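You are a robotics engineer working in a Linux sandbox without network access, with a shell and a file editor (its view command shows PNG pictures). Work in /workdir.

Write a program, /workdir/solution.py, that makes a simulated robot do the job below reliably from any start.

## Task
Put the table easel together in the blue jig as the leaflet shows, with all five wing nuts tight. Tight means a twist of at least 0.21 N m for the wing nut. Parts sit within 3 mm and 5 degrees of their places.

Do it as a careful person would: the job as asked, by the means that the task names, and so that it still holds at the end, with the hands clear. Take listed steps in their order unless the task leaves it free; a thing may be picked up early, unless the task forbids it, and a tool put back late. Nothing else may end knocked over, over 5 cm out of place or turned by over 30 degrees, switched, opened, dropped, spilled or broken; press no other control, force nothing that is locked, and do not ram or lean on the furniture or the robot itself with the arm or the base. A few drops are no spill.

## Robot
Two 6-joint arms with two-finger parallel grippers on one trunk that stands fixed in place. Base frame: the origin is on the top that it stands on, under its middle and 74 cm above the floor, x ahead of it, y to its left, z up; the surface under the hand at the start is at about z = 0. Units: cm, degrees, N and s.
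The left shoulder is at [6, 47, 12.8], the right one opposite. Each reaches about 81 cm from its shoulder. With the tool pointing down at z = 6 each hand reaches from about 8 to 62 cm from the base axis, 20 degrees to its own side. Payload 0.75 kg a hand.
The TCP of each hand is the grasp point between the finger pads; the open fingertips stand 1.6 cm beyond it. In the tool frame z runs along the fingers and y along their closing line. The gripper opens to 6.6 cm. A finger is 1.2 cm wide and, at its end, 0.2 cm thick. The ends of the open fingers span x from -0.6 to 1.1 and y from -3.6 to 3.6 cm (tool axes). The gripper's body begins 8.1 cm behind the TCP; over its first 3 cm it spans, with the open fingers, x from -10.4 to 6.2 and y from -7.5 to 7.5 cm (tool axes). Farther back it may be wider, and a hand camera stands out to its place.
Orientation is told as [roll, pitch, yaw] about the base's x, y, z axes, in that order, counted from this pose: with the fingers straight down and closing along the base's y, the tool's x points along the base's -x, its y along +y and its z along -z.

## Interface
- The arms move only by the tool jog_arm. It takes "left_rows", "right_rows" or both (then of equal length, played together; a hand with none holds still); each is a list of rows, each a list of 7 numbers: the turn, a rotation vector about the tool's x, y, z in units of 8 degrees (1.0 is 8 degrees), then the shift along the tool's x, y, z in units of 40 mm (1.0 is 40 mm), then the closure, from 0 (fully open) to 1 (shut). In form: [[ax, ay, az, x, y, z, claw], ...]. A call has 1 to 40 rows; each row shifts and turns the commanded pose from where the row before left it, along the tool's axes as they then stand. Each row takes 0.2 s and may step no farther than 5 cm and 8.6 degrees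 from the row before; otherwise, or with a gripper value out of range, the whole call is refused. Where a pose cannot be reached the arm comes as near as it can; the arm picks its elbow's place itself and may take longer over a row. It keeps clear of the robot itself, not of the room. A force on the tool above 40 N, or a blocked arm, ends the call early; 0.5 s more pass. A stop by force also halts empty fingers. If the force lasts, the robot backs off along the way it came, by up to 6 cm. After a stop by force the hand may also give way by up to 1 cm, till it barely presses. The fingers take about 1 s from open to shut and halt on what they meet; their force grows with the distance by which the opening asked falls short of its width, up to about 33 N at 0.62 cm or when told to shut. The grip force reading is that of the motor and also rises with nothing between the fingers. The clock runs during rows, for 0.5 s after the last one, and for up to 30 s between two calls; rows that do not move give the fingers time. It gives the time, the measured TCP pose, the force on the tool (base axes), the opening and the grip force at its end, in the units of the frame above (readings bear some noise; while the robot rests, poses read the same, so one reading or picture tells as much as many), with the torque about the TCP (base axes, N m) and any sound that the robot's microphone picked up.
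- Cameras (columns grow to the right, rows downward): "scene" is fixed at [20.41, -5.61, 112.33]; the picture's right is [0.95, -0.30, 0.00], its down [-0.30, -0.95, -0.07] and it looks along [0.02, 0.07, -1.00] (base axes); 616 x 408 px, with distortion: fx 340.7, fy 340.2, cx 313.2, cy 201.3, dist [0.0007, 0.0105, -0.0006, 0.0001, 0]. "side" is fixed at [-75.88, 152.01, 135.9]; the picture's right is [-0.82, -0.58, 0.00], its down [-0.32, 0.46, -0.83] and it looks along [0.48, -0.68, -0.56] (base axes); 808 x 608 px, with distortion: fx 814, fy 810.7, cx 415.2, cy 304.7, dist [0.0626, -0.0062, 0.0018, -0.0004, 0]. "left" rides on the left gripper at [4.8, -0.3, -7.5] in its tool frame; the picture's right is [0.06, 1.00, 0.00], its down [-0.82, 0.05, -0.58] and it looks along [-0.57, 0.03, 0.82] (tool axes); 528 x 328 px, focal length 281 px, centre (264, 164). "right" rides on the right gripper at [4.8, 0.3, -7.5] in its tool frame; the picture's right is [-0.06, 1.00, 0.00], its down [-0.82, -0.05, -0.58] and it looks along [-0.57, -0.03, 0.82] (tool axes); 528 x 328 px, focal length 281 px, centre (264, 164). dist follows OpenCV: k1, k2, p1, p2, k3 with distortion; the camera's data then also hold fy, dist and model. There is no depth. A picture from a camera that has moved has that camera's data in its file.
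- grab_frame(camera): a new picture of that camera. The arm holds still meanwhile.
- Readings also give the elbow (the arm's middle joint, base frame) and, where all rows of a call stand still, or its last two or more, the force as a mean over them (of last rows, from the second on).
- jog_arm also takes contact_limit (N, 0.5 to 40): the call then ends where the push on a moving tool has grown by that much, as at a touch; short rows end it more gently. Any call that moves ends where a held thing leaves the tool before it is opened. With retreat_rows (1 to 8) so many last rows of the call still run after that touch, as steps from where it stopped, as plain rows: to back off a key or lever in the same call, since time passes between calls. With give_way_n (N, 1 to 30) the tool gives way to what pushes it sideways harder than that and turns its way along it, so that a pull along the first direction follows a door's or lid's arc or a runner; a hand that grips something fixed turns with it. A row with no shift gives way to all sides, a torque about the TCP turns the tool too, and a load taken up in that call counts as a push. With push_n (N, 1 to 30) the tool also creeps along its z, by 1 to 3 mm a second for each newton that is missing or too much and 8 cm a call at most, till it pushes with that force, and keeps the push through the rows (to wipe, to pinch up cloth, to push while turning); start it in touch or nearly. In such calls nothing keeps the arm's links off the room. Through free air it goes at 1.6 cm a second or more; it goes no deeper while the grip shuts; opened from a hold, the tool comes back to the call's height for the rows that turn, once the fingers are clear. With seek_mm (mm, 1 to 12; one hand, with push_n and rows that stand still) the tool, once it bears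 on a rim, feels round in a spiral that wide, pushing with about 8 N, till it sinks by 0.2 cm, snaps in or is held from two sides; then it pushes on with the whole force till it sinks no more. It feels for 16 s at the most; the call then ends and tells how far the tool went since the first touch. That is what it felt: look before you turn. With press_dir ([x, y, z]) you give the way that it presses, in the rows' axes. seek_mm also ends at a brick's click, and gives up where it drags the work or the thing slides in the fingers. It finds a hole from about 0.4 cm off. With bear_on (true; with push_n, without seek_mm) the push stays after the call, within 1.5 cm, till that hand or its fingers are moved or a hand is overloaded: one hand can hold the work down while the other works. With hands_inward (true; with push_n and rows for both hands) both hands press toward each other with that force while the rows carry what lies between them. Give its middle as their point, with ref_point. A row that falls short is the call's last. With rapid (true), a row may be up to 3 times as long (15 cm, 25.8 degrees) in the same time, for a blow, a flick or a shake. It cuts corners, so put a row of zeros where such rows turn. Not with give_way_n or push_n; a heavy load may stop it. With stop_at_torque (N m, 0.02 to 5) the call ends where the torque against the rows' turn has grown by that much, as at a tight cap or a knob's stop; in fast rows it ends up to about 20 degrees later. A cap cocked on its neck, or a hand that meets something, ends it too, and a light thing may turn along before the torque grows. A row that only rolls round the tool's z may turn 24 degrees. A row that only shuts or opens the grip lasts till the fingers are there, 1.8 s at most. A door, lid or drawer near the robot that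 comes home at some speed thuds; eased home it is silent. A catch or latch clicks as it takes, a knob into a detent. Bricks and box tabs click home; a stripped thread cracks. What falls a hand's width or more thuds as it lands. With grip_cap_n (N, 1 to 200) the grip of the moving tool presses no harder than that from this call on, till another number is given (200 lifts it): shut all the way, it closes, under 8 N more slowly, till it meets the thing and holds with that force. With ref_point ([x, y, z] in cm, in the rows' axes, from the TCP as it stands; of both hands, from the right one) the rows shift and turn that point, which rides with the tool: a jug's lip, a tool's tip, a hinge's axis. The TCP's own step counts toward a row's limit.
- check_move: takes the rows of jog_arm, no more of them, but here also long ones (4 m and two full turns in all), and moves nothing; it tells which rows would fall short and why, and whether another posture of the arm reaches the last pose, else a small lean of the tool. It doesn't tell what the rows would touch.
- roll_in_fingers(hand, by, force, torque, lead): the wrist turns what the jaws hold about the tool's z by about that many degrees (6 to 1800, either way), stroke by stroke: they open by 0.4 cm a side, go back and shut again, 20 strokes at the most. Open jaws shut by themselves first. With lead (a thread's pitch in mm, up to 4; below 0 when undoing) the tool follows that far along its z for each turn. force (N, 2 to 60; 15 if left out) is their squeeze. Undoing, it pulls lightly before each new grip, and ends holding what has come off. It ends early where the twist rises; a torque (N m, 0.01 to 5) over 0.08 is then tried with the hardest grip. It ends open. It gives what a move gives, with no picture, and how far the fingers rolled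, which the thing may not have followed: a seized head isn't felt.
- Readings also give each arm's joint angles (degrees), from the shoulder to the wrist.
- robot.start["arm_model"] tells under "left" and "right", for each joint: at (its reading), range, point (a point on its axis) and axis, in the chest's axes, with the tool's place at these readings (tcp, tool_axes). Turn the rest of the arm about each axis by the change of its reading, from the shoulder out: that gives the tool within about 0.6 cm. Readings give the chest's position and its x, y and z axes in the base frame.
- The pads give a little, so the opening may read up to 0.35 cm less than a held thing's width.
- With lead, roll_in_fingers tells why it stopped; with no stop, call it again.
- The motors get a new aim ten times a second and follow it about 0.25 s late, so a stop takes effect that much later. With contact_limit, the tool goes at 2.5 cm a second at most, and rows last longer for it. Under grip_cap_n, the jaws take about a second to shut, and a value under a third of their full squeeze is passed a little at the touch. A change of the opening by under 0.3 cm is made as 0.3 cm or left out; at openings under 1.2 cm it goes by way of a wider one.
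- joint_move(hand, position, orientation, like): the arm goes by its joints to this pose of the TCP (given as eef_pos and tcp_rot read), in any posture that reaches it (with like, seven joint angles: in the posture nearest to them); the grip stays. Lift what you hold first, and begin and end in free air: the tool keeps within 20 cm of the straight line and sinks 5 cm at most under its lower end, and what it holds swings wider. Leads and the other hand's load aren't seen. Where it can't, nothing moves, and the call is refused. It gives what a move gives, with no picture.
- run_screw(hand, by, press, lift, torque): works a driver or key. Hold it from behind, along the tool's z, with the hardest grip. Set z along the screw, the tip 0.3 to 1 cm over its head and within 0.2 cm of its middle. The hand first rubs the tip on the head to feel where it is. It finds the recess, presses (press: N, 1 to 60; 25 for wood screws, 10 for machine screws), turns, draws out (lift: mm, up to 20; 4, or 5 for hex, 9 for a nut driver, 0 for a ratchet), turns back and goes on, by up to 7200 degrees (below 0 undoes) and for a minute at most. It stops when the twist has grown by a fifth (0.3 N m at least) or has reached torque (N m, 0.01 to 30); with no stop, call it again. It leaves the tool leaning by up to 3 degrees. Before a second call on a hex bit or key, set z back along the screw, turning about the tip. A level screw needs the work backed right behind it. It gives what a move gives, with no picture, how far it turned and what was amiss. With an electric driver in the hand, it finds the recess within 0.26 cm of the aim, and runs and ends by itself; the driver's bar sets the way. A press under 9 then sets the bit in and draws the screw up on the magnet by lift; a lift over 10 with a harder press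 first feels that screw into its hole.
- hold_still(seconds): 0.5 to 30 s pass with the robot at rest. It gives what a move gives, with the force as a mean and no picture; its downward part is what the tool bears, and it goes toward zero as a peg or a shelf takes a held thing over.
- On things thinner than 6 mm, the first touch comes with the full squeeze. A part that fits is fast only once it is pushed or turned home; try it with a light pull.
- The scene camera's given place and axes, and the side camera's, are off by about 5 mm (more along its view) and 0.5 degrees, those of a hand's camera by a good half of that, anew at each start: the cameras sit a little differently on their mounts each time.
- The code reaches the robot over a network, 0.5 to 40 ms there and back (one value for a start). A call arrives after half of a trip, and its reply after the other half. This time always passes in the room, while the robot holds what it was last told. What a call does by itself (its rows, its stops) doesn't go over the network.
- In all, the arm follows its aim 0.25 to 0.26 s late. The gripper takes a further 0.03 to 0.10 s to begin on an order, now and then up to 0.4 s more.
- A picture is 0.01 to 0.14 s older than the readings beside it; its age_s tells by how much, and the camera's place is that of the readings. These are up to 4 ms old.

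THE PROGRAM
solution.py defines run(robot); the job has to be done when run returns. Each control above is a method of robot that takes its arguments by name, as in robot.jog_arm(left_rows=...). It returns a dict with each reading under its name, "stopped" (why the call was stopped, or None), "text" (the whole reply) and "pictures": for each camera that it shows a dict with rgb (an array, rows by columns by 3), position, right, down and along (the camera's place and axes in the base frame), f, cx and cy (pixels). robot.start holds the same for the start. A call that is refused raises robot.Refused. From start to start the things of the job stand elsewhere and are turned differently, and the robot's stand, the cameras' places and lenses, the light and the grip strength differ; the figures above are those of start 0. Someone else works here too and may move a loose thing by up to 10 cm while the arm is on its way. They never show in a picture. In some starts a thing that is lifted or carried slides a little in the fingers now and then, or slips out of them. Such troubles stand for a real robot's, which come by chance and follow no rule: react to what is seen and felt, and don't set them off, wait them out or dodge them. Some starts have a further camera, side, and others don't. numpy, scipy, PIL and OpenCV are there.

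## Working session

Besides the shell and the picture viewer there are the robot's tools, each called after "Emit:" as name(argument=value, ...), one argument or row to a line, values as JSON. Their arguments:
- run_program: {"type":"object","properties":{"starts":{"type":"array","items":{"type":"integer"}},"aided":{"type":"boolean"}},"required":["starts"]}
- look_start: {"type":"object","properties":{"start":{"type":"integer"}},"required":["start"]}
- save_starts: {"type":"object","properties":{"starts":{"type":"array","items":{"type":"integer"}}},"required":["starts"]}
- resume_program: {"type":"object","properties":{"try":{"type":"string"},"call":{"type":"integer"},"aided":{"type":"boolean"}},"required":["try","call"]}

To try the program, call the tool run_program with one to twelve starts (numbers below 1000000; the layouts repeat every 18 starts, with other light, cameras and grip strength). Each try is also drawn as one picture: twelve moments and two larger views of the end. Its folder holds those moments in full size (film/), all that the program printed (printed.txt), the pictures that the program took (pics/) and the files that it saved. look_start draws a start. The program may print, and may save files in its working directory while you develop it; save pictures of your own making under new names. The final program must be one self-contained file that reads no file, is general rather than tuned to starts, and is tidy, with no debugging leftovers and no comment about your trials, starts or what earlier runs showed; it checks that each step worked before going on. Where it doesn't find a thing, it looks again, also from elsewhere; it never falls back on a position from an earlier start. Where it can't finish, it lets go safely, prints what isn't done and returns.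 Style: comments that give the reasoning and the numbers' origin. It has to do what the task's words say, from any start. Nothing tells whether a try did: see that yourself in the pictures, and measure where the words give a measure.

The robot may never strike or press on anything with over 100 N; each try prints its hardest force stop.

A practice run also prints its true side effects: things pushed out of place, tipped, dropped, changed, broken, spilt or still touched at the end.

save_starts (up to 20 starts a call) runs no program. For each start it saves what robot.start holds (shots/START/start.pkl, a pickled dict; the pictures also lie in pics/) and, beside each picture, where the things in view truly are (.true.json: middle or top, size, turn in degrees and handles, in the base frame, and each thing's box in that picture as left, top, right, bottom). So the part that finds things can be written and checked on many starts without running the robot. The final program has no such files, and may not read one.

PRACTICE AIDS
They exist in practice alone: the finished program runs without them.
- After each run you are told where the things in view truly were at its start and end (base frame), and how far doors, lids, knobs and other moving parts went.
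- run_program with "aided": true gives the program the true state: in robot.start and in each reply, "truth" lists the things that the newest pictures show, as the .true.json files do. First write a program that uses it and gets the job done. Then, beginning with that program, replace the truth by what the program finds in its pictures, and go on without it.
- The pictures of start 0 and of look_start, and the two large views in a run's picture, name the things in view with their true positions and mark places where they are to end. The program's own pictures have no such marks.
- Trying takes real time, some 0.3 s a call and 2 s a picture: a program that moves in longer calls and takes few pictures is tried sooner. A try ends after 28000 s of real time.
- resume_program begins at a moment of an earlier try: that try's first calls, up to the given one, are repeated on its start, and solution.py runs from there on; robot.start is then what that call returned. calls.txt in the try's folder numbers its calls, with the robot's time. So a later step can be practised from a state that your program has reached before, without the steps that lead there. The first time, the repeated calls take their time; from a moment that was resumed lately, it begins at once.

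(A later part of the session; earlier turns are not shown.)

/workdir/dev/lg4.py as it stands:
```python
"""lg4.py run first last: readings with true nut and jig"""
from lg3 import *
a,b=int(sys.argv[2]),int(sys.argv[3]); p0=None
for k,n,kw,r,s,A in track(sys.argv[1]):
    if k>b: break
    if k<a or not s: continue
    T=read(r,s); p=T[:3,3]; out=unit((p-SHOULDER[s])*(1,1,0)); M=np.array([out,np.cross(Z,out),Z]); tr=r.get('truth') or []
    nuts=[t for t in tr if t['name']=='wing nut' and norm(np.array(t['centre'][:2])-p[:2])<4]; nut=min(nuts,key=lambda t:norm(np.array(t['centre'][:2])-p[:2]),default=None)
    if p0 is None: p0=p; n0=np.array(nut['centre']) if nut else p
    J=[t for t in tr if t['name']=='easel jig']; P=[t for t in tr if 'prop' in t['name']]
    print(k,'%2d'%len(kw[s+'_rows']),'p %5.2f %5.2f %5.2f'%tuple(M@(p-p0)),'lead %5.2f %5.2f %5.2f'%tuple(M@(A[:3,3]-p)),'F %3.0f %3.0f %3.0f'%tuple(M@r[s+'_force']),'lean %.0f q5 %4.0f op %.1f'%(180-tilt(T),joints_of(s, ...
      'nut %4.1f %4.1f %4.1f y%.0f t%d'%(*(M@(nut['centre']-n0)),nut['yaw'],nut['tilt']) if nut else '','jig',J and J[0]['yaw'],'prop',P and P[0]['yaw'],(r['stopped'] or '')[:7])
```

View /workdir/runs/032_start193/film.png

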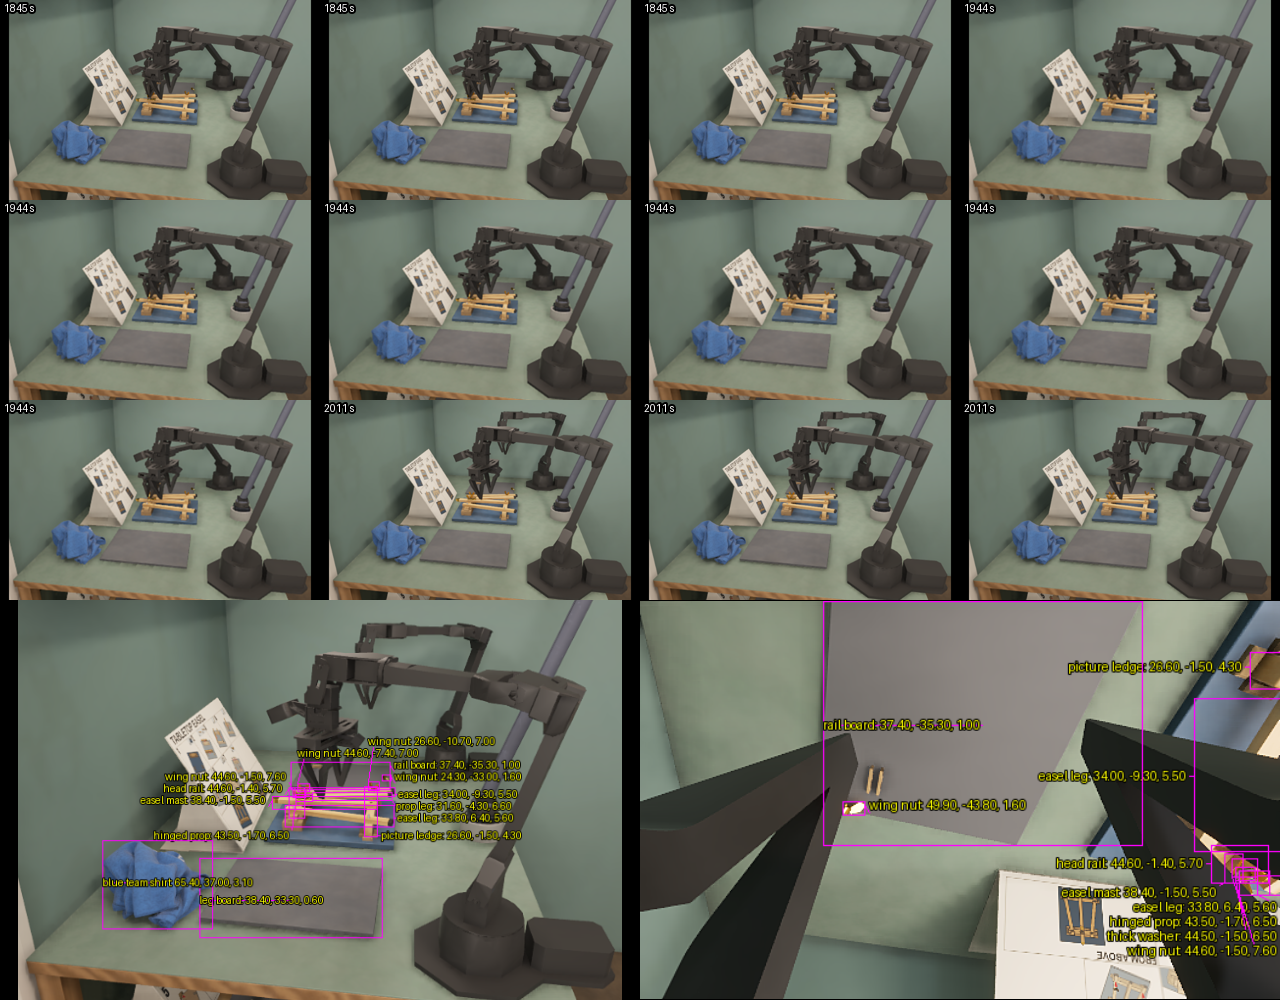

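```bash
cd /workdir && python dev/lg4.py 032_193 0 100 | cut -c1-170
```

```text
1  4 p  0.00  0.00  0.00 lead  0.13  0.27  0.07 F  -2  -0   3 lean 12 q5   54 op 1.2 nut  0.0  0.0  0.0 y16 t0 jig -90.0 prop -90.0 
2  2 p  0.03 -0.00  0.23 lead -0.02 -0.03 -0.24 F -18  -1  -3 lean 12 q5   55 op 1.5 nut  0.0  0.0  0.0 y16 t0 jig -90.0 prop -90.0 
4  3 p -0.14  0.21 -0.04 lead -0.08  0.21  0.50 F  18  -0   2 lean 11 q5   55 op 4.4 nut  0.0  0.0  0.0 y16 t0 jig -90.0 prop -90.0 
5  6 p -0.32  0.43 -0.23 lead  0.06  0.09  0.90 F   2  -0  -3 lean 11 q5   56 op 4.4 nut  0.0  0.0  0.0 y16 t0 jig -90.0 prop -90.0 
6  6 p -0.24  0.43  0.18 lead  0.02  0.10  0.77 F  -7  -1  -4 lean 11 q5   56 op 4.4 nut  0.0  0.0  0.0 y16 t0 jig -90.0 prop -90.0 
7  2 p -0.20  0.44  0.18 lead -0.02  0.09  0.56 F  18   1   2 lean 11 q5   56 op 1.5 nut  0.0  0.0  0.0 y16 t0 jig -90.0 prop -90.0 
8  5 p -0.24  0.41  0.08 lead  0.03  0.12  0.66 F  21  -0   2 lean 11 q5  164 op 1.4 nut  0.0  0.0 -0.1 y-87 t0 jig -90.0 prop -90.0 
10 12 p -0.28  0.51  0.20 lead  0.03  0.02  0.72 F  -7  -1  -4 lean 11 q5  -45 op 4.4 nut  0.0  0.0 -0.1 y-87 t0 jig -90.0 prop -90.0 
11  2 p -0.26  0.51  0.25 lead  0.01 -0.02  0.39 F  -0  -0  -2 lean 11 q5  -45 op 1.5 nut  0.0  0.0 -0.1 y-87 t0 jig -90.0 prop -90.0 
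12 10 p -0.28  0.51 -0.05 lead  0.03 -0.01  0.69 F   8   0  -1 lean 11 q5  164 op 1.5 nut  0.0  0.0 -0.1 y99 t0 jig -90.0 prop -90.0 
13 12 p -0.30  0.49  0.38 lead  0.06  0.01  0.57 F -10  -0  -4 lean 11 q5  -45 op 4.4 nut  0.0  0.0 -0.1 y99 t0 jig -90.0 prop -90.0 
14  2 p -0.17  0.50  0.29 lead -0.07 -0.02  0.30 F  14   1   3 lean 12 q5  -45 op 1.5 nut  0.0  0.0 -0.1 y99 t0 jig -90.0 prop -90.0 
15 10 p -0.39  0.42  0.66 lead  0.15  0.06 -0.07 F   9   0   7 lean 11 q5  164 op 1.6 nut  0.1  0.1 -0.2 y-78 t0 jig -90.0 prop -90.0 
17 12 p -0.27  0.52  1.01 lead  0.02 -0.03 -0.09 F -10  -1  -1 lean 12 q5  -45 op 4.4 nut  0.1  0.1 -0.2 y-77 t0 jig -90.0 prop -90.0 
18  6 p -0.27  0.52  0.88 lead  0.01 -0.06 -0.23 F -16  -0  -4 lean 12 q5  -45 op 4.4 nut  0.1  0.1 -0.2 y-77 t0 jig -90.0 prop -90.0 
19  6 p -0.24  0.47  0.56 lead -0.04 -0.03 -0.14 F   9   0   3 lean 12 q5  -45 op 4.4 nut  0.1  0.1 -0.2 y-77 t0 jig -90.0 prop -90.0 
20  2 p -0.14  0.52  0.39 lead -0.16 -0.09 -0.40 F   6   0   3 lean 12 q5  -45 op 1.5 nut  0.1  0.1 -0.2 y-77 t0 jig -90.0 prop -90.0 
21 10 p -0.27  0.51  0.09 lead -0.03 -0.07 -0.10 F   8  -0   3 lean 12 q5  164 op 1.5 nut  0.1  0.1 -0.2 y98 t0 jig -90.0 prop -90.0 
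22 12 p -0.17  0.43  0.52 lead -0.12  0.00 -0.22 F  -0  -1   0 lean 12 q5  -45 op 4.4 nut  0.1  0.1 -0.2 y98 t0 jig -90.0 prop -90.0 
23  2 p -0.26  0.43 -0.11 lead -0.09  0.01 -0.02 F   3  -0   1 lean 12 q5  -45 op 1.5 nut  0.1  0.1 -0.2 y98 t0 jig -90.0 prop -90.0 
24 10 p -0.28  0.54 -0.03 lead -0.07 -0.09 -0.10 F  -2   0  -0 lean 12 q5  164 op 1.5 nut  0.0  0.0 -0.3 y-80 t0 jig -90.0 prop -90.0 
25 12 p -0.24  0.57  0.31 lead -0.10 -0.12 -0.13 F  -2  -0  -0 lean 12 q5  -45 op 4.5 nut  0.0  0.0 -0.3 y-80 t0 jig -90.0 prop -90.0 
26  2 p -0.32  0.50 -0.19 lead -0.04 -0.10  0.02 F  12   1   2 lean 12 q5  -45 op 1.5 nut  0.0  0.0 -0.3 y-80 t0 jig -90.0 prop -90.0 
27 10 p -0.27  0.49  0.02 lead -0.10 -0.09 -0.19 F   8  -1   5 lean 12 q5  164 op 1.5 nut  0.1  0.1 -0.3 y99 t0 jig -90.0 prop -90.0 
29 12 p -0.28  0.44 -0.09 lead -0.07 -0.08  0.24 F  -4  -0  -3 lean 12 q5  -45 op 4.4 nut  0.1  0.1 -0.3 y99 t0 jig -90.0 prop -90.0 
30  2 p -0.27  0.40  0.00 lead -0.08 -0.04 -0.05 F   5   0   2 lean 12 q5  -45 op 1.5 nut  0.1  0.1 -0.3 y99 t0 jig -90.0 prop -90.0 
31 10 p -0.29  0.42 -0.21 lead -0.06 -0.06  0.16 F   0   0  -1 lean 12 q5  165 op 1.4 nut  0.1  0.1 -0.4 y-84 t0 jig -90.0 prop -90.0 
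32 12 p -0.27  0.39  0.39 lead -0.07 -0.03 -0.13 F   1  -0   1 lean 12 q5  -45 op 4.4 nut  0.1  0.1 -0.4 y-84 t0 jig -90.0 prop -90.0 
33  2 p -0.15  0.46  0.35 lead -0.20 -0.09 -0.49 F  -7   0   1 lean 12 q5  -45 op 1.5 nut  0.1  0.1 -0.4 y-84 t0 jig -90.0 prop -90.0 
34 10 p -0.38  0.47  0.39 lead  0.03 -0.09 -0.53 F   2  -1   6 lean 12 q5  164 op 1.5 nut  0.1  0.1 -0.4 y102 t0 jig -90.0 prop -90.0 
35 12 p -0.32  0.58  0.59 lead -0.02 -0.20 -0.42 F -17  -1  -2 lean 12 q5  -45 op 4.4 nut  0.1  0.1 -0.4 y107 t0 jig -90.0 prop -90.0 
36  6 p -0.24  0.52  0.34 lead -0.08 -0.20 -0.33 F  -7   0  -0 lean 12 q5  -45 op 4.4 nut  0.1  0.1 -0.4 y107 t0 jig -90.0 prop -90.0 
37  2 p -0.29  0.44 -0.06 lead -0.05 -0.16 -0.31 F   8  -1   4 lean 12 q5  -45 op 1.5 nut  0.1  0.1 -0.4 y107 t0 jig -90.0 prop -90.0 
38 10 p -0.33  0.38 -0.18 lead -0.01 -0.10 -0.19 F  -1   1   1 lean 12 q5  164 op 1.3 nut  0.1  0.1 -0.5 y-86 t0 jig -90.0 prop -90.0 
40 12 p -0.22  0.34  0.37 lead -0.12 -0.05 -0.43 F  -9   0   0 lean 12 q5  -45 op 4.4 nut  0.1  0.1 -0.5 y-86 t0 jig -90.0 prop -90.0 
41  2 p -0.27  0.36 -0.43 lead -0.10 -0.04 -0.03 F  11   1   3 lean 12 q5  -45 op 1.5 nut  0.1  0.1 -0.5 y-86 t0 jig -90.0 prop -90.0 
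42 10 p -0.32  0.48 -0.27 lead -0.05 -0.15 -0.19 F  -8   0  -0 lean 12 q5  164 op 1.5 nut  0.0  0.0 -0.5 y99 t0 jig -90.0 prop -90.0 
43 12 p -0.27  0.75 -0.08 lead -0.09 -0.42 -0.08 F   4   1   2 lean 12 q5  -45 op 4.4 nut  0.0  0.0 -0.5 y99 t0 jig -90.0 prop -78.0 
44  6 p -0.27  0.30  0.03 lead -0.10 -0.10 -0.09 F   1   0   2 lean 12 q5  -45 op 4.4 nut  0.0  0.0 -0.5 y99 t0 jig -90.0 prop -77.0 
45  2 p -0.31  0.40 -0.24 lead -0.07 -0.14 -0.10 F  10  -0   3 lean 12 q5  -45 op 1.5 nut  0.0  0.0 -0.5 y99 t0 jig -90.0 prop -77.0 
46 10 p -0.37  0.41 -0.25 lead -0.01 -0.15 -0.09 F  -2   0  -0 lean 12 q5  164 op 1.5 nut  0.0  0.0 -0.6 y-82 t0 jig -90.0 prop -77.0 
47 12 p -0.29  0.38  0.05 lead -0.08 -0.13 -0.09 F  11  -1   3 lean 12 q5  -45 op 4.4 nut  0.0  0.0 -0.6 y-82 t0 jig -90.0 prop -78.0 
48  2 p -0.25  0.38 -0.05 lead -0.12 -0.10 -0.28 F   3   0   2 lean 12 q5  -45 op 1.5 nut  0.0  0.0 -0.6 y-82 t0 jig -90.0 prop -78.0 
49 10 p -0.35  0.41 -0.23 lead -0.02 -0.14 -0.10 F -17   0   0 lean 12 q5  164 op 1.5 nut  0.1  0.1 -0.6 y99 t0 jig -90.0 prop -78.0 
51 12 p -0.24  0.41  0.12 lead -0.11 -0.14 -0.14 F -13  -1  -2 lean 12 q5  -45 op 4.4 nut  0.1  0.1 -0.6 y99 t0 jig -90.0 prop -78.0 
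52  2 p -0.22  0.40 -0.15 lead -0.15 -0.12 -0.20 F   9   1   3 lean 12 q5  -45 op 1.5 nut  0.1  0.1 -0.6 y99 t0 jig -90.0 prop -78.0 
53 10 p -0.29  0.31 -0.28 lead  0.00  0.00  0.00 F  -6  -0  -1 lean 12 q5   49 op 1.4 nut  0.0  0.0 -0.6 y29 t0 jig -90.0 prop -78.0 stopped
54  4 p -0.32  0.29 -0.23 lead -0.05  0.03 -0.10 F -15  -0  -4 lean 12 q5   54 op 1.4 nut  0.0  0.0 -0.6 y29 t0 jig -90.0 prop -78.0 
55  3 p -0.33  0.28 -0.19 lead -0.04  0.04 -0.14 F -18  -1  -5 lean 12 q5   58 op 1.3 nut  0.0  0.0 -0.6 y24 t0 jig -90.0 prop -78.0 
56  1 p -0.28  0.29 -0.32 lead -0.09  0.03 -0.01 F  12   0   2 lean 12 q5   61 op 4.4 nut  0.0  0.0 -0.6 y24 t0 jig -90.0 prop -78.0 
57  7 p -0.37  0.32  3.52 lead  0.01  0.01  0.15 F -16  -0  -5 lean 12 q5   60 op 4.4 nut  0.0  0.0 -0.6 y24 t0 jig -90.0 prop -78.0 
58  6 p -2.52  3.73  3.70 lead -0.08  0.12  0.98 F  24   1   2 lean 15 q5   51 op 6.6  jig -90.0 prop -78.0 
60 16 p -3.32 -2.63  3.22 lead -0.09  0.04  1.07 F  24  -2   2 lean 9 q5  -53 op 6.6 nut -4.4 -4.1 -1.2 y163 t0 jig -90.0 prop -78.0 
62 13 p -3.61  2.53  3.79 lead -0.09  0.15  0.84 F  19   1   2 lean 14 q5   29 op 6.6 nut  0.0  0.0 -0.6 y24 t0 jig -90.0 prop -78.0 
64 16 p -2.12 -3.42  4.59 lead -0.03 -0.07 -0.38 F -20   2  -5 lean 9 q5  -72 op 6.6 nut -4.3 -4.1 -1.2 y163 t0 jig -90.0 prop -78.0 
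66 13 p -0.17  0.12  2.69 lead -0.02  0.26  0.83 F  24   1   3 lean 11 q5    5 op 4.4 nut  0.0  0.0 -0.6 y24 t0 jig -90.0 prop -78.0 
68  2 p -0.04  0.19  2.42 lead -0.07  0.38  0.93 F  25   1   3 lean 11 q5    5 op 4.4 nut  0.0  0.0 -0.6 y24 t0 jig -90.0 prop -78.0 
69  2 p -0.09  0.41  1.98 lead -0.00  0.30  1.23 F   9   0  -2 lean 11 q5    5 op 4.4 nut  0.0  0.0 -0.6 y24 t0 jig -90.0 prop -78.0 
70  2 p  0.06  0.46  2.46 lead -0.12  0.28  0.73 F   5  -1  -2 lean 11 q5    5 op 4.4 nut  0.0  0.0 -0.6 y24 t0 jig -90.0 prop -78.0 
71  2 p -0.02  0.53  2.22 lead -0.06  0.20  0.82 F  24   1   3 lean 11 q5    5 op 4.4 nut  0.0  0.0 -0.6 y24 t0 jig -90.0 prop -78.0 
72  2 p -0.02  0.53  2.10 lead -0.06  0.18  0.80 F  24   1   4 lean 11 q5    5 op 4.4 nut  0.0  0.0 -0.6 y24 t0 jig -90.0 prop -78.0 
73  2 p -0.02  0.54  1.77 lead -0.06  0.15  0.99 F  24   2   3 lean 11 q5    5 op 4.4 nut  0.0  0.0 -0.6 y24 t0 jig -90.0 prop -78.0 
74  2 p -0.05  0.52  1.58 lead -0.03  0.15  1.04 F  26   0   2 lean 11 q5    5 op 4.4 nut  0.0  0.0 -0.6 y24 t0 jig -90.0 prop -78.0 
75  2 p -0.09  0.55  1.25 lead  0.02  0.13  1.23 F  27   0   3 lean 11 q5    5 op 4.4 nut  0.0  0.0 -0.6 y24 t0 jig -90.0 prop -78.0 
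76  2 p -0.09  0.55  1.09 lead  0.02  0.13  1.14 F  27   0   2 lean 11 q5    5 op 4.4 nut  0.0  0.0 -0.6 y24 t0 jig -90.0 prop -78.0 
77  2 p -0.09  0.54  0.93 lead  0.02  0.13  1.05 F  25   0   3 lean 11 q5    5 op 4.4 nut  0.0  0.0 -0.6 y24 t0 jig -90.0 prop -78.0 
78  2 p -0.17  0.55  0.55 lead  0.10  0.13  1.18 F  28   1   2 lean 11 q5    5 op 4.4 nut  0.0  0.0 -0.6 y24 t0 jig -90.0 prop -78.0 
79  2 p -0.12  0.55  0.30 lead  0.06  0.12  1.18 F  27   1   2 lean 11 q5    5 op 4.4 nut  0.0  0.0 -0.6 y24 t0 jig -90.0 prop -78.0 
80  2 p -0.14  0.55  0.05 lead  0.07  0.12  1.18 F  28   0   1 lean 11 q5    6 op 4.4 nut  0.0  0.0 -0.6 y24 t0 jig -90.0 prop -78.0 
82  3 p -0.30  0.55 -0.20 lead  0.09 -0.08  0.35 F  -4  -0  -2 lean 11 q5   26 op 4.4 nut  0.0  0.0 -0.6 y24 t0 jig -90.0 prop -78.0 
83  6 p -0.20  0.54  0.16 lead  0.03 -0.11  0.13 F  -4  -1  -2 lean 11 q5   26 op 4.4 nut  0.0  0.0 -0.6 y24 t0 jig -90.0 prop -78.0 
84  2 p -0.28  0.52 -0.09 lead  0.10 -0.13  0.10 F  13   1   4 lean 10 q5   26 op 1.5 nut  0.0  0.0 -0.6 y24 t0 jig -90.0 prop -78.0 
85  7 p -0.30  0.45 -0.34 lead  0.00  0.00  0.00 F  10  -0   4 lean 11 q5   71 op 1.4 nut  0.0  0.0 -0.6 y11 t0 jig -90.0 prop -78.0 stopped
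86  4 p -0.27  0.35 -0.35 lead  0.09  0.05  0.36 F   2  -1  -2 lean 11 q5   76 op 1.5 nut  0.0  0.0 -0.6 y11 t0 jig -90.0 prop -78.0 
87  3 p -0.26  0.39 -0.27 lead  0.08  0.00  0.28 F  -5  -1  -2 lean 11 q5   81 op 1.5 nut  0.0  0.0 -0.5 y7 t0 jig -90.0 prop -78.0 
88  3 p -0.32  0.43 -0.31 lead  0.14 -0.04  0.32 F   4  -1  -1 lean 10 q5   86 op 1.7 nut  0.0  0.0 -0.6 y6 t0 jig -90.0 prop -78.0 
89  1 p -0.24  0.48 -0.09 lead  0.06 -0.08  0.10 F -16  -0  -3 lean 11 q5   90 op 4.4 nut  0.0  0.0 -0.6 y6 t0 jig -90.0 prop -78.0 
90  7 p -0.24  0.40  4.43 lead  0.05 -0.00 -0.42 F -15  -0  -2 lean 11 q5   89 op 4.4 nut  0.0  0.0 -0.6 y6 t0 jig -90.0 prop -78.0 
91  7 p -1.97  4.50  3.44 lead -0.04  0.15  1.07 F  23   2   1 lean 20 q5   75 op 6.6  jig -90.0 prop -78.0 
93 16 p -4.16 -1.34  3.46 lead -0.05  0.11  0.93 F  18   0   0 lean 11 q5  -29 op 6.6 nut -4.4 -3.9 -1.2 y163 t0 jig -90.0 prop -78.0 
95  1 p -4.17 -1.35  3.49 lead -0.04  0.11  0.90 F  16   1  -0 lean 11 q5  -29 op 6.6 nut -4.4 -3.9 -1.2 y163 t0 jig -90.0 prop -78.0 
96  6 p -4.37 -1.39  6.30 lead  0.11  0.15  1.09 F   1   1  -6 lean 10 q5  -30 op 6.6 nut -4.4 -3.9 -1.2 y163 t0 jig -90.0 prop -78.0 
97 14 p -26.21 -28.07 14.89 lead -0.05  0.10  0.19 F  10   1   3 lean 3 q5    3 op 6.6  jig -90.0 prop -78.0 
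```

```bash
cd /workdir && cat src/40_arm.py
```

```text
# ------------------------------------------------------------------ arms

# What must stay clear, in the tool frame: the gripper's body as the task gives
# it, with 1 cm more for the camera block on its -x side, and the wrist behind it.
BODY = np.vstack([np.vstack([corners, Solid(corners, BLACK, 2.5).edges[:, :3]])
                  for corners in (box((-11.4, 6.2), (-3, 3), (-8.1, -13)), box((-4, 4), (-7.5, 7.5), (-8.1, -13)),
                                  box((-4.5, 4.5), (-4.5, 4.5), (-13, -24)))])


def hand_points(opening):
    return np.vstack([BODY, both_fingers(BLADE + MID_BLADE, opening)])


class Trouble(Exception):
    """A step did not work; whoever catches this looks again or gives up."""


class Unreachable(Trouble):
    """The arm has no posture for what was asked; nothing has moved."""


class Room:
    """The free space. The bench's corner and the leaflet lie at fixed distances from where the jig was set out."""

    def __init__(self, things):
        self.jig = np.array([25.0, 0])     # the tightest case, until the jig has been seen
        self.things, self.charted, self.chart = things, None, None

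    @property
    def relief(self):
        state = [thing.T.tobytes() for thing in self.things()]
        if state != self.charted:
            self.charted, self.chart = state, Relief(self.things())
        return self.chart

    def open_at(self, points):
        """Which points are clear of the walls, the slanting leaflet, the arms' feet and the camera's pole."""
        x, y, z = np.moveaxis(points, -1, 0)
        jig_x, jig_y = self.jig
        behind = np.where(abs(y - jig_y) < 32, jig_x + 18.5 + 0.5 * z, jig_x + 39)
        return (y > jig_y - 55.5) & (x < behind) & (np.hypot(x, y) > 6.5 - 2.3 * ramp(z, 7, 10)) & (np.hypot(x - 6, abs(y) - 47) > 7.5)

    def on_table(self, points):
        """Which points lie over open table; the floor beyond its edges is as warm in colour as wood."""
        return self.open_at(points) & (points[..., 0] > 3) & (points[..., 1] < self.jig[1] + 60)

    def spares_arm(self, side, q, opening, margin=0.0):
        """Whether a posture keeps the elbow off the side wall, and the hand off the arm's own foot.

        Near its foot an arm leans back; its elbow is about 5 cm thick. The room
        that the robot keeps round the five-sided foot was measured with check_move."""
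        points = app(tool_of(side, q), hand_points(opening))
        out, z = points[..., :2] - SHOULDER[side][:2], points[..., 2]
        foot = np.interp(z, (8, 11, 15.5, 18), (12, 8, 8, 0)) - 0.6 * np.cos(5 * heading(out)) * (z < 11)
        return (elbow_of(side, q)[..., 1] > self.jig[1] - 50.6 + margin) & (norm(out) > foot + margin).all(-1)


class Arm:
    """One arm. Poses given to it and by it are true poses, corrected by its calibration."""

    def __init__(self, robot, side, room):
        self.robot, self.side, self.room = robot, side, room
        self.offsets, self.shift = np.zeros(6), np.zeros(3)   # of the joints' zeros, and of the arm's foot
        self.take(robot.start)
        self.aim = self.read
        self.given_mount = self.mount = inv(self.read) @ View(robot.start["pictures"][side], self.opening).read
        self.gape = min(self.opening, OPEN)       # the opening that is asked for
        self.cast = None                          # how red this arm's camera shows grey
        self.whims = cycle(np.array([0, 20, -20]) * DEG)     # so that a second look is taken from elsewhere
        self.pressed = 0.0                        # how far the last descent's aim went on after the touch

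    def take(self, reply):
        roll, pitch, yaw = np.array(reply[self.side + "_tcp_rot"]) * DEG
        self.read = pose(reply[self.side + "_eef_pos"], turn(Z * yaw) @ turn(Y * pitch) @ turn(X * roll) @ DOWN)
        self.opening = reply[self.side + "_opening"]
        self.force, self.torque = np.array(reply[self.side + "_force"]), np.array(reply[self.side + "_ft_torque"])

    def as_true(self, T):
        return pose(self.shift) @ tool_of(self.side, joints_of(self.side, T) + self.offsets)

    def as_read(self, T):
        return tool_of(self.side, self.joints(T))

    def joints(self, T):
        return joints_of(self.side, pose(-self.shift) @ T) - self.offsets

    @property
    def T(self):
        return self.as_true(self.read)

    @property
    def wrist(self):
        """The angle at which the last joint is aimed."""
        return joints_of(self.side, self.aim)[5]

    def strain(self, poses, opening, margin=5):
        """How awkward each of a stack of poses is: near the joints' ends, or with the gripper's body near the ground.

        It is infinite where the arm cannot go, keeping margin degrees from those ends."""
        q = self.joints(poses)
        play = np.minimum(q - LOWEST, HIGHEST - q) / DEG
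        strain, k = np.full(len(poses), np.inf), np.flatnonzero((play > margin).all(1) & (poses[:, 2, 2] < -np.cos(57 * DEG)))
        k = k[self.room.open_at(app(poses[k], hand_points(opening))).all(1)]
        k = k[self.room.spares_arm(self.side, q[k], opening, 0.2)]
        headroom = self.room.relief.headroom(app(poses[k], BODY), 1)
        strain[k] = np.where(headroom > 0.7, 2 * (ramp(-play[k], -25, 0) ** 2).sum(1) + ramp(-headroom, -2.2, -0.7), np.inf)
        return strain

    def reaches(self, T, opening, margin=5):
        return self.strain(T[None], opening, margin)[0] < np.inf

    # -------------------------------------------------------------- moving

    def rows(self, aims):
        """Rows that take the tool through these aims, which are poses as read. A row may be 5 cm and 8.6 degrees long."""
        rows = []
        for aim in aims:
            start, whole = self.aim, gap(aim, self.aim)
            count = int(max(norm(whole[:3]) / 4.8, norm(whole[3:]) / DEG / 8.4)) + 1
            for k in range(count):
                reached = moved(start, whole * (k + 1) / count)
                step, self.aim = inv(self.aim) @ reached, reached
                rows.append([*map(float, np.r_[turn_of(step) / DEG / 8, step[:3, 3] / 4, 1 - self.gape / OPEN])])
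        return rows

    def play(self, rows, **options):
        """Gives why the arm stopped early, or None."""
        for first in range(0, len(rows), 40):
            try:
                reply = self.robot.jog_arm(**{self.side + "_rows": rows[first:first + 40]}, **options)
            except self.robot.Refused as refusal:
                raise Trouble(f"the {self.side} arm refused a move: {refusal}")
            self.take(reply)
            stopped = reply["stopped"] or ("out of reach" if "out of reach" in reply["text"] else None)
            if stopped:
                self.aim = self.read     # a stop drops the command
                return stopped
        return None

    def gripping(self, opening):
        """A row that only works the fingers."""
        self.gape = opening
        return [[0, 0, 0, 0, 0, 0, float(1 - opening / OPEN)]]

    def rolling(self, angle, per_row=23 * DEG):
        """Rows that only roll the wrist, to this angle of its joint."""
        by = angle - self.wrist
        count = int(abs(by) / per_row) + 1
        self.aim = self.aim @ pose(R=turn(Z * by))
        return [[0, 0, float(by / count / DEG / 8), 0, 0, 0, float(1 - self.gape / OPEN)]] * count

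    def aiming(self, T):
        """Rows that aim straight at a pose near by, but leave the wrist's roll as it is."""
        aim = self.eased(tool_of(self.side, np.r_[self.joints(T)[:5], self.wrist]))
        return [] if np.allclose(aim, self.aim, atol=1e-3) else self.rows([aim])

    def follow(self, aims):
        stopped = self.play(self.rows(aims) + self.gripping(self.gape))
        # Falling a little short does no harm, since every next step starts from the readings.
        if stopped and (stopped != "out of reach" or norm(gap(aims[-1], self.read) * (1, 1, 1, 15, 15, 15)) > 3):
            raise Trouble(f"the {self.side} arm was stopped: {stopped}")

    def way(self, start, end, step):
        """Aims from start to end: the place goes straight, the axes as the joints take them, so no joint wraps."""
        q0, q1 = joints_of(self.side, start), joints_of(self.side, end)
        fine = np.linspace(0, 1, 25)
        axes = [tool_of(self.side, q0 + s * (q1 - q0))[:3, :3] for s in fine]
        swing = max(norm(turn_of(a.T @ b)) for a, b in zip(axes, axes[1:])) * 24 / DEG
        n = int(np.ceil(max(norm(end[:3, 3] - start[:3, 3]) / step, swing / 7.5, 1)))
        # Half steps at both ends ease the start and the stop.
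        shares = (np.arange(n) + 0.5) / n if n > 2 else np.arange(1, n) / n
        return [pose(start[:3, 3] + s * (end[:3, 3] - start[:3, 3]), tool_of(self.side, q0 + s * (q1 - q0))[:3, :3])
                for s in shares] + [end]

    def eased(self, T):
        """The pose as read, shifted level along the arm until the arm can take it."""
        wrist = T[:3, 3] - T[:3, 2] * HAND - SHOULDER[self.side]
        out = unit(wrist * (1, 1, 0))
        T = moved(T, -out * max(0, norm(wrist[:2]) - np.sqrt(max(0, 59.9 ** 2 - wrist[2] ** 2))))
        for _ in range(80):
            q = joints_of(self.side, T)
            if q[2] < HIGHEST[2] - DEG and self.room.spares_arm(self.side, q, max(self.gape, self.opening)):
                break
            T = moved(T, out * 0.2)
        return T

    def course(self, poses, step):
        """The aims that lead through these poses."""
        aims = [self.eased(self.as_read(poses[0]))]
        for before, T in zip(poses, poses[1:]):
            if not np.allclose(before, T):
                aims += map(self.eased, self.way(aims[-1], self.eased(self.as_read(T)), step))
        return aims

    def faults(self, route, points):
        """At how many of a route's aims a joint would pass its range, or these points of the tool would touch."""
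        aims = np.array(self.course(route, 3))
        q, swept = joints_of(self.side, aims), app(self.as_true(aims), points)
        return (3 * ((q < LOWEST) | (q > HIGHEST)).any(1).sum() + (~self.room.open_at(swept).all(1)).sum()
                + (self.room.relief.headroom(swept, 1) < 1.2).sum())

    def travel(self, T, height, load=np.zeros((0, 3)), step=3.5):
        """Up to at least this height, across, and down to T. load lists points of what the tool carries.

        Where the direct way would touch something, the tool goes higher, or does its turning over open ground."""
        here, points = self.as_true(self.aim), np.vstack([hand_points(self.gape), load])
        best = np.inf, None
        for yard, lift in ((0, 0), (0, 3), (18, 0), (33, 0), (18, 4), (33, 4), (0, 7)):
            start, end = (raised(P, max(0, height + lift - P[2, 3])) for P in (here, T))
            over = self.room.jig[0] - 3, np.sign(SHOULDER[self.side][1]) * yard, max(start[2, 3], end[2, 3])
            route = [start, pose(over, start[:3, :3]), pose(over, end[:3, :3]), end] if yard else [start, end]
            best = min(best, (self.faults(route, points), route), key=lambda entry: entry[0])
            if best[0] == 0:
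                break
        if best[0]: note("route", faults=int(best[0]), n=len(best[1]), why=why_route(self, best[1], points))
        self.follow(self.course([here, *best[1], T], step))

    def miss(self, T):
        """The step that the tool still has to make to T, by the readings."""
        return gap(self.as_read(T), self.read)

    def nudged(self, step):
        """The aim for a small step from where the tool is. It moves by the same joint angles, so it keeps its lead."""
        change = joints_of(self.side, moved(self.read, step)) - joints_of(self.side, self.read)
        return self.eased(tool_of(self.side, np.clip(joints_of(self.side, self.aim) + change, LOWEST + DEG, HIGHEST - DEG)))

    def withdraw(self, distance):
        heights = np.linspace(0, distance, int(distance / 0.7) + 2)[1:]
        self.follow([self.nudged(Z * height) for height in heights])

    def correction(self, T):
        """The sideways and turning step toward T, less what is too small for the sticking joints to follow."""
        miss = self.miss(T)
        out = unit((T[:3, 3] - SHOULDER[self.side]) * (1, 1, 0))
        along = out * (miss[:3] @ out)
        parts = (along, 0.02), (miss[:3] * (1, 1, 0) - along, 0.025), (miss[3:5], 0.5 * DEG), (miss[5:], 0.08 * DEG)
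        along, across, tip, swing = (part * max(0, 1 - slack / (norm(part) + 1e-9)) for part, slack in parts)
        step = np.r_[along + across, tip, swing]
        return step / max(1, norm(step[:3]) / 1.5, norm(step[3:]) / DEG / 5)

    def sink(self, T, meet=0.0, within=0.1, press=4):
        """Come down onto T, steering until the height meet above it. Gives how far above T the tool ends.

        The soft joints rest millimetres off their aim, but keep that lead while
        they go on one way; so the steps shrink toward the meeting and never go
        back. A touch is told by the upward force passing that of friction by press."""
        # The arm gives 8 N a cm at 50 cm from its shoulder but 50 N at 20 cm, so there it feels in shorter steps.
        feel = np.clip(0.005 * norm(T[:2, 3] - SHOULDER[self.side][:2]), 0.09, 0.25)
        friction, waits, behind = 4.0, 0, 0.0
        for _ in range(70):
            miss = self.miss(T)
            height = -miss[2]
            if height < 0.05 or behind > 7 * feel or (behind > 0.8 * feel and self.force[2] > friction + press):
                break
            step = self.correction(T) * (0.8 if height > meet + 1 else 0.55 if height > meet - 0.1 else 0)
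            down = max(min(0.14, feel), 0.27 * (height - meet - 0.3)) if height > meet - 0.3 else min(feel, height + 0.05)
            if 0 < height - meet < 0.5 and norm(miss[:2]) > within and waits < 4:
                down, waits = 0.03, waits + 1
            self.follow([self.nudged(step - np.r_[0, 0, down, 0, 0, 0])])
            gone = height + self.miss(T)[2]
            behind = max(0, behind + 0.8 * down - gone)
            if gone > 0.6 * down and height > meet + 0.4:
                friction = max(friction, self.force[2])
        self.pressed = behind / 0.8
        return -self.miss(T)[2]

    def grip(self, opening, lift=0.0):
        """Work the fingers, after raising the aim by lift. A stop by force halts them, so they get a second order."""
        if self.play(self.rows([self.nudged(Z * lift)] if lift else []) + self.gripping(opening)):
            self.play(self.gripping(opening))

    # -------------------------------------------------------------- seeing

    def see(self):
        view = View(self.robot.grab_frame(camera=self.side)["pictures"][self.side], self.opening)
        view.cast = self.cast
        self.settle_view(view)
        return view

    def settle_view(self, view):
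        view.place(self.as_true(view.read @ inv(self.given_mount)), self.mount)

    def calibrate_mount(self, views):
        """Find the camera's true place on the hand from the fingers' outline, which all pictures share."""
        fingers = Thing("fingers", np.eye(4), blade_outline())
        for view in views:
            view.T, view.open = self.given_mount, np.ones_like(view.open)
        fit = Fit([(view, fingers) for view in views], [], (0.2, 0.2, 0.2, 0.1, 0.1, 0.1), (24, 20, 14, 10, 6, 4, 3, 2))
        self.mount = inv(fingers.T) @ self.given_mount
        for view in views:
            self.settle_view(view)
        return fit.score

    def sighting(self, view, jig, fit):
        """What a view with the jig fitted in it says: the joints' angles, the camera's pose in the jig's frame, its weight."""
        lever = np.eye(6)
        lever[:3, 3:] = np.cross(view.T[:3, 3] - jig.middle, np.eye(3))
        # Constant zero errors leave about 0.7 mm and 0.15 degrees of a camera's pose unexplained.
        spread = lever @ np.linalg.inv(fit.information) @ lever.T + np.diag([0.07] * 3 + [0.15 * DEG] * 3) ** 2
        return joints_of(self.side, view.read @ inv(self.given_mount)), inv(jig.T) @ view.T, np.linalg.cholesky(np.linalg.inv(spread)).T

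    def calibrate_joints(self, sightings, jig, jig_is_known):
        """Find the joints' zero errors that make all sightings agree, and the jig's place if it is new. Gives their misfit."""
        # The first arm sets the frame; the second one's foot may stand a centimetre or two off in it.
        scale = np.r_[np.array([1, 1, 1, 2.5, 2.5, 2.5]) * DEG,
                      (1.5, 1.5, 0.3, 0, 0, 0) if jig_is_known else (0, 0, 0.3, 5, 5, 0.3)]
        flat = level(*jig.T[:2, 3], 0, heading(jig.T[:3, 0]))

        def unpack(x):
            offsets, shift, (dx, dy, yaw) = np.split(x * scale, (6, 9))
            return offsets, shift, moved(flat, np.array([dx, dy, 0, 0, 0, yaw]))

        def misfit(x):
            offsets, shift, T = unpack(x)
            return np.concatenate([x] + [weight @ gap(T @ camera, pose(shift) @ tool_of(self.side, q + offsets) @ self.mount)
                                         for q, camera, weight in sightings])

        solution = least_squares(misfit, np.zeros(12), loss="soft_l1", f_scale=2)
        self.offsets, self.shift, jig.T = unpack(solution.x)
        return np.sqrt(np.mean(solution.fun[12:] ** 2))

    def viewpoint(self, point, R, distance, row=100):
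        """The tool pose with axes R whose camera sees the point at this distance, mid-picture in this row."""
        sight = app(self.mount, unit(np.array([0, (row - 164) / 281, 1])) * distance)
        return pose(point - R @ sight, R)

    def glance(self, point, distance, yaw, pitch=0, roll=0, row=100, floor=14):
        """Picture a point from the reachable pose nearest to the one wished for (pitch and roll in degrees)."""
        point = np.asarray(point, float)
        sideways = np.cross(unit((point - SHOULDER[self.side]) * (1, 1, 0)), Z)
        changes = sorted(box((0, 1, -1, 2, -2, 3, -3), (0, 1, -1, 2, -2, 3, -3, 4, -4), (0, 1, 2, -1, -2)), key=lambda c: np.dot(c, c))
        for swing, lean, nearer in changes:
            R = hanging(yaw + swing * 20 * DEG, sideways * lean * 8 * DEG) @ turn(np.array([roll, pitch, 0]) * DEG)
            T = self.viewpoint(point, R, distance * (1 - 0.1 * nearer), row)
            tips = app(T, both_fingers(BLADE, self.gape))
            if self.reaches(T, self.gape) and self.room.relief.headroom(tips, 2) > 1.5:
                self.travel(T, floor)
                return self.see()
        raise Unreachable(f"the {self.side} camera cannot look at {np.round(point)}")

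    def bearing(self, point):
        return heading(point - SHOULDER[self.side])
```

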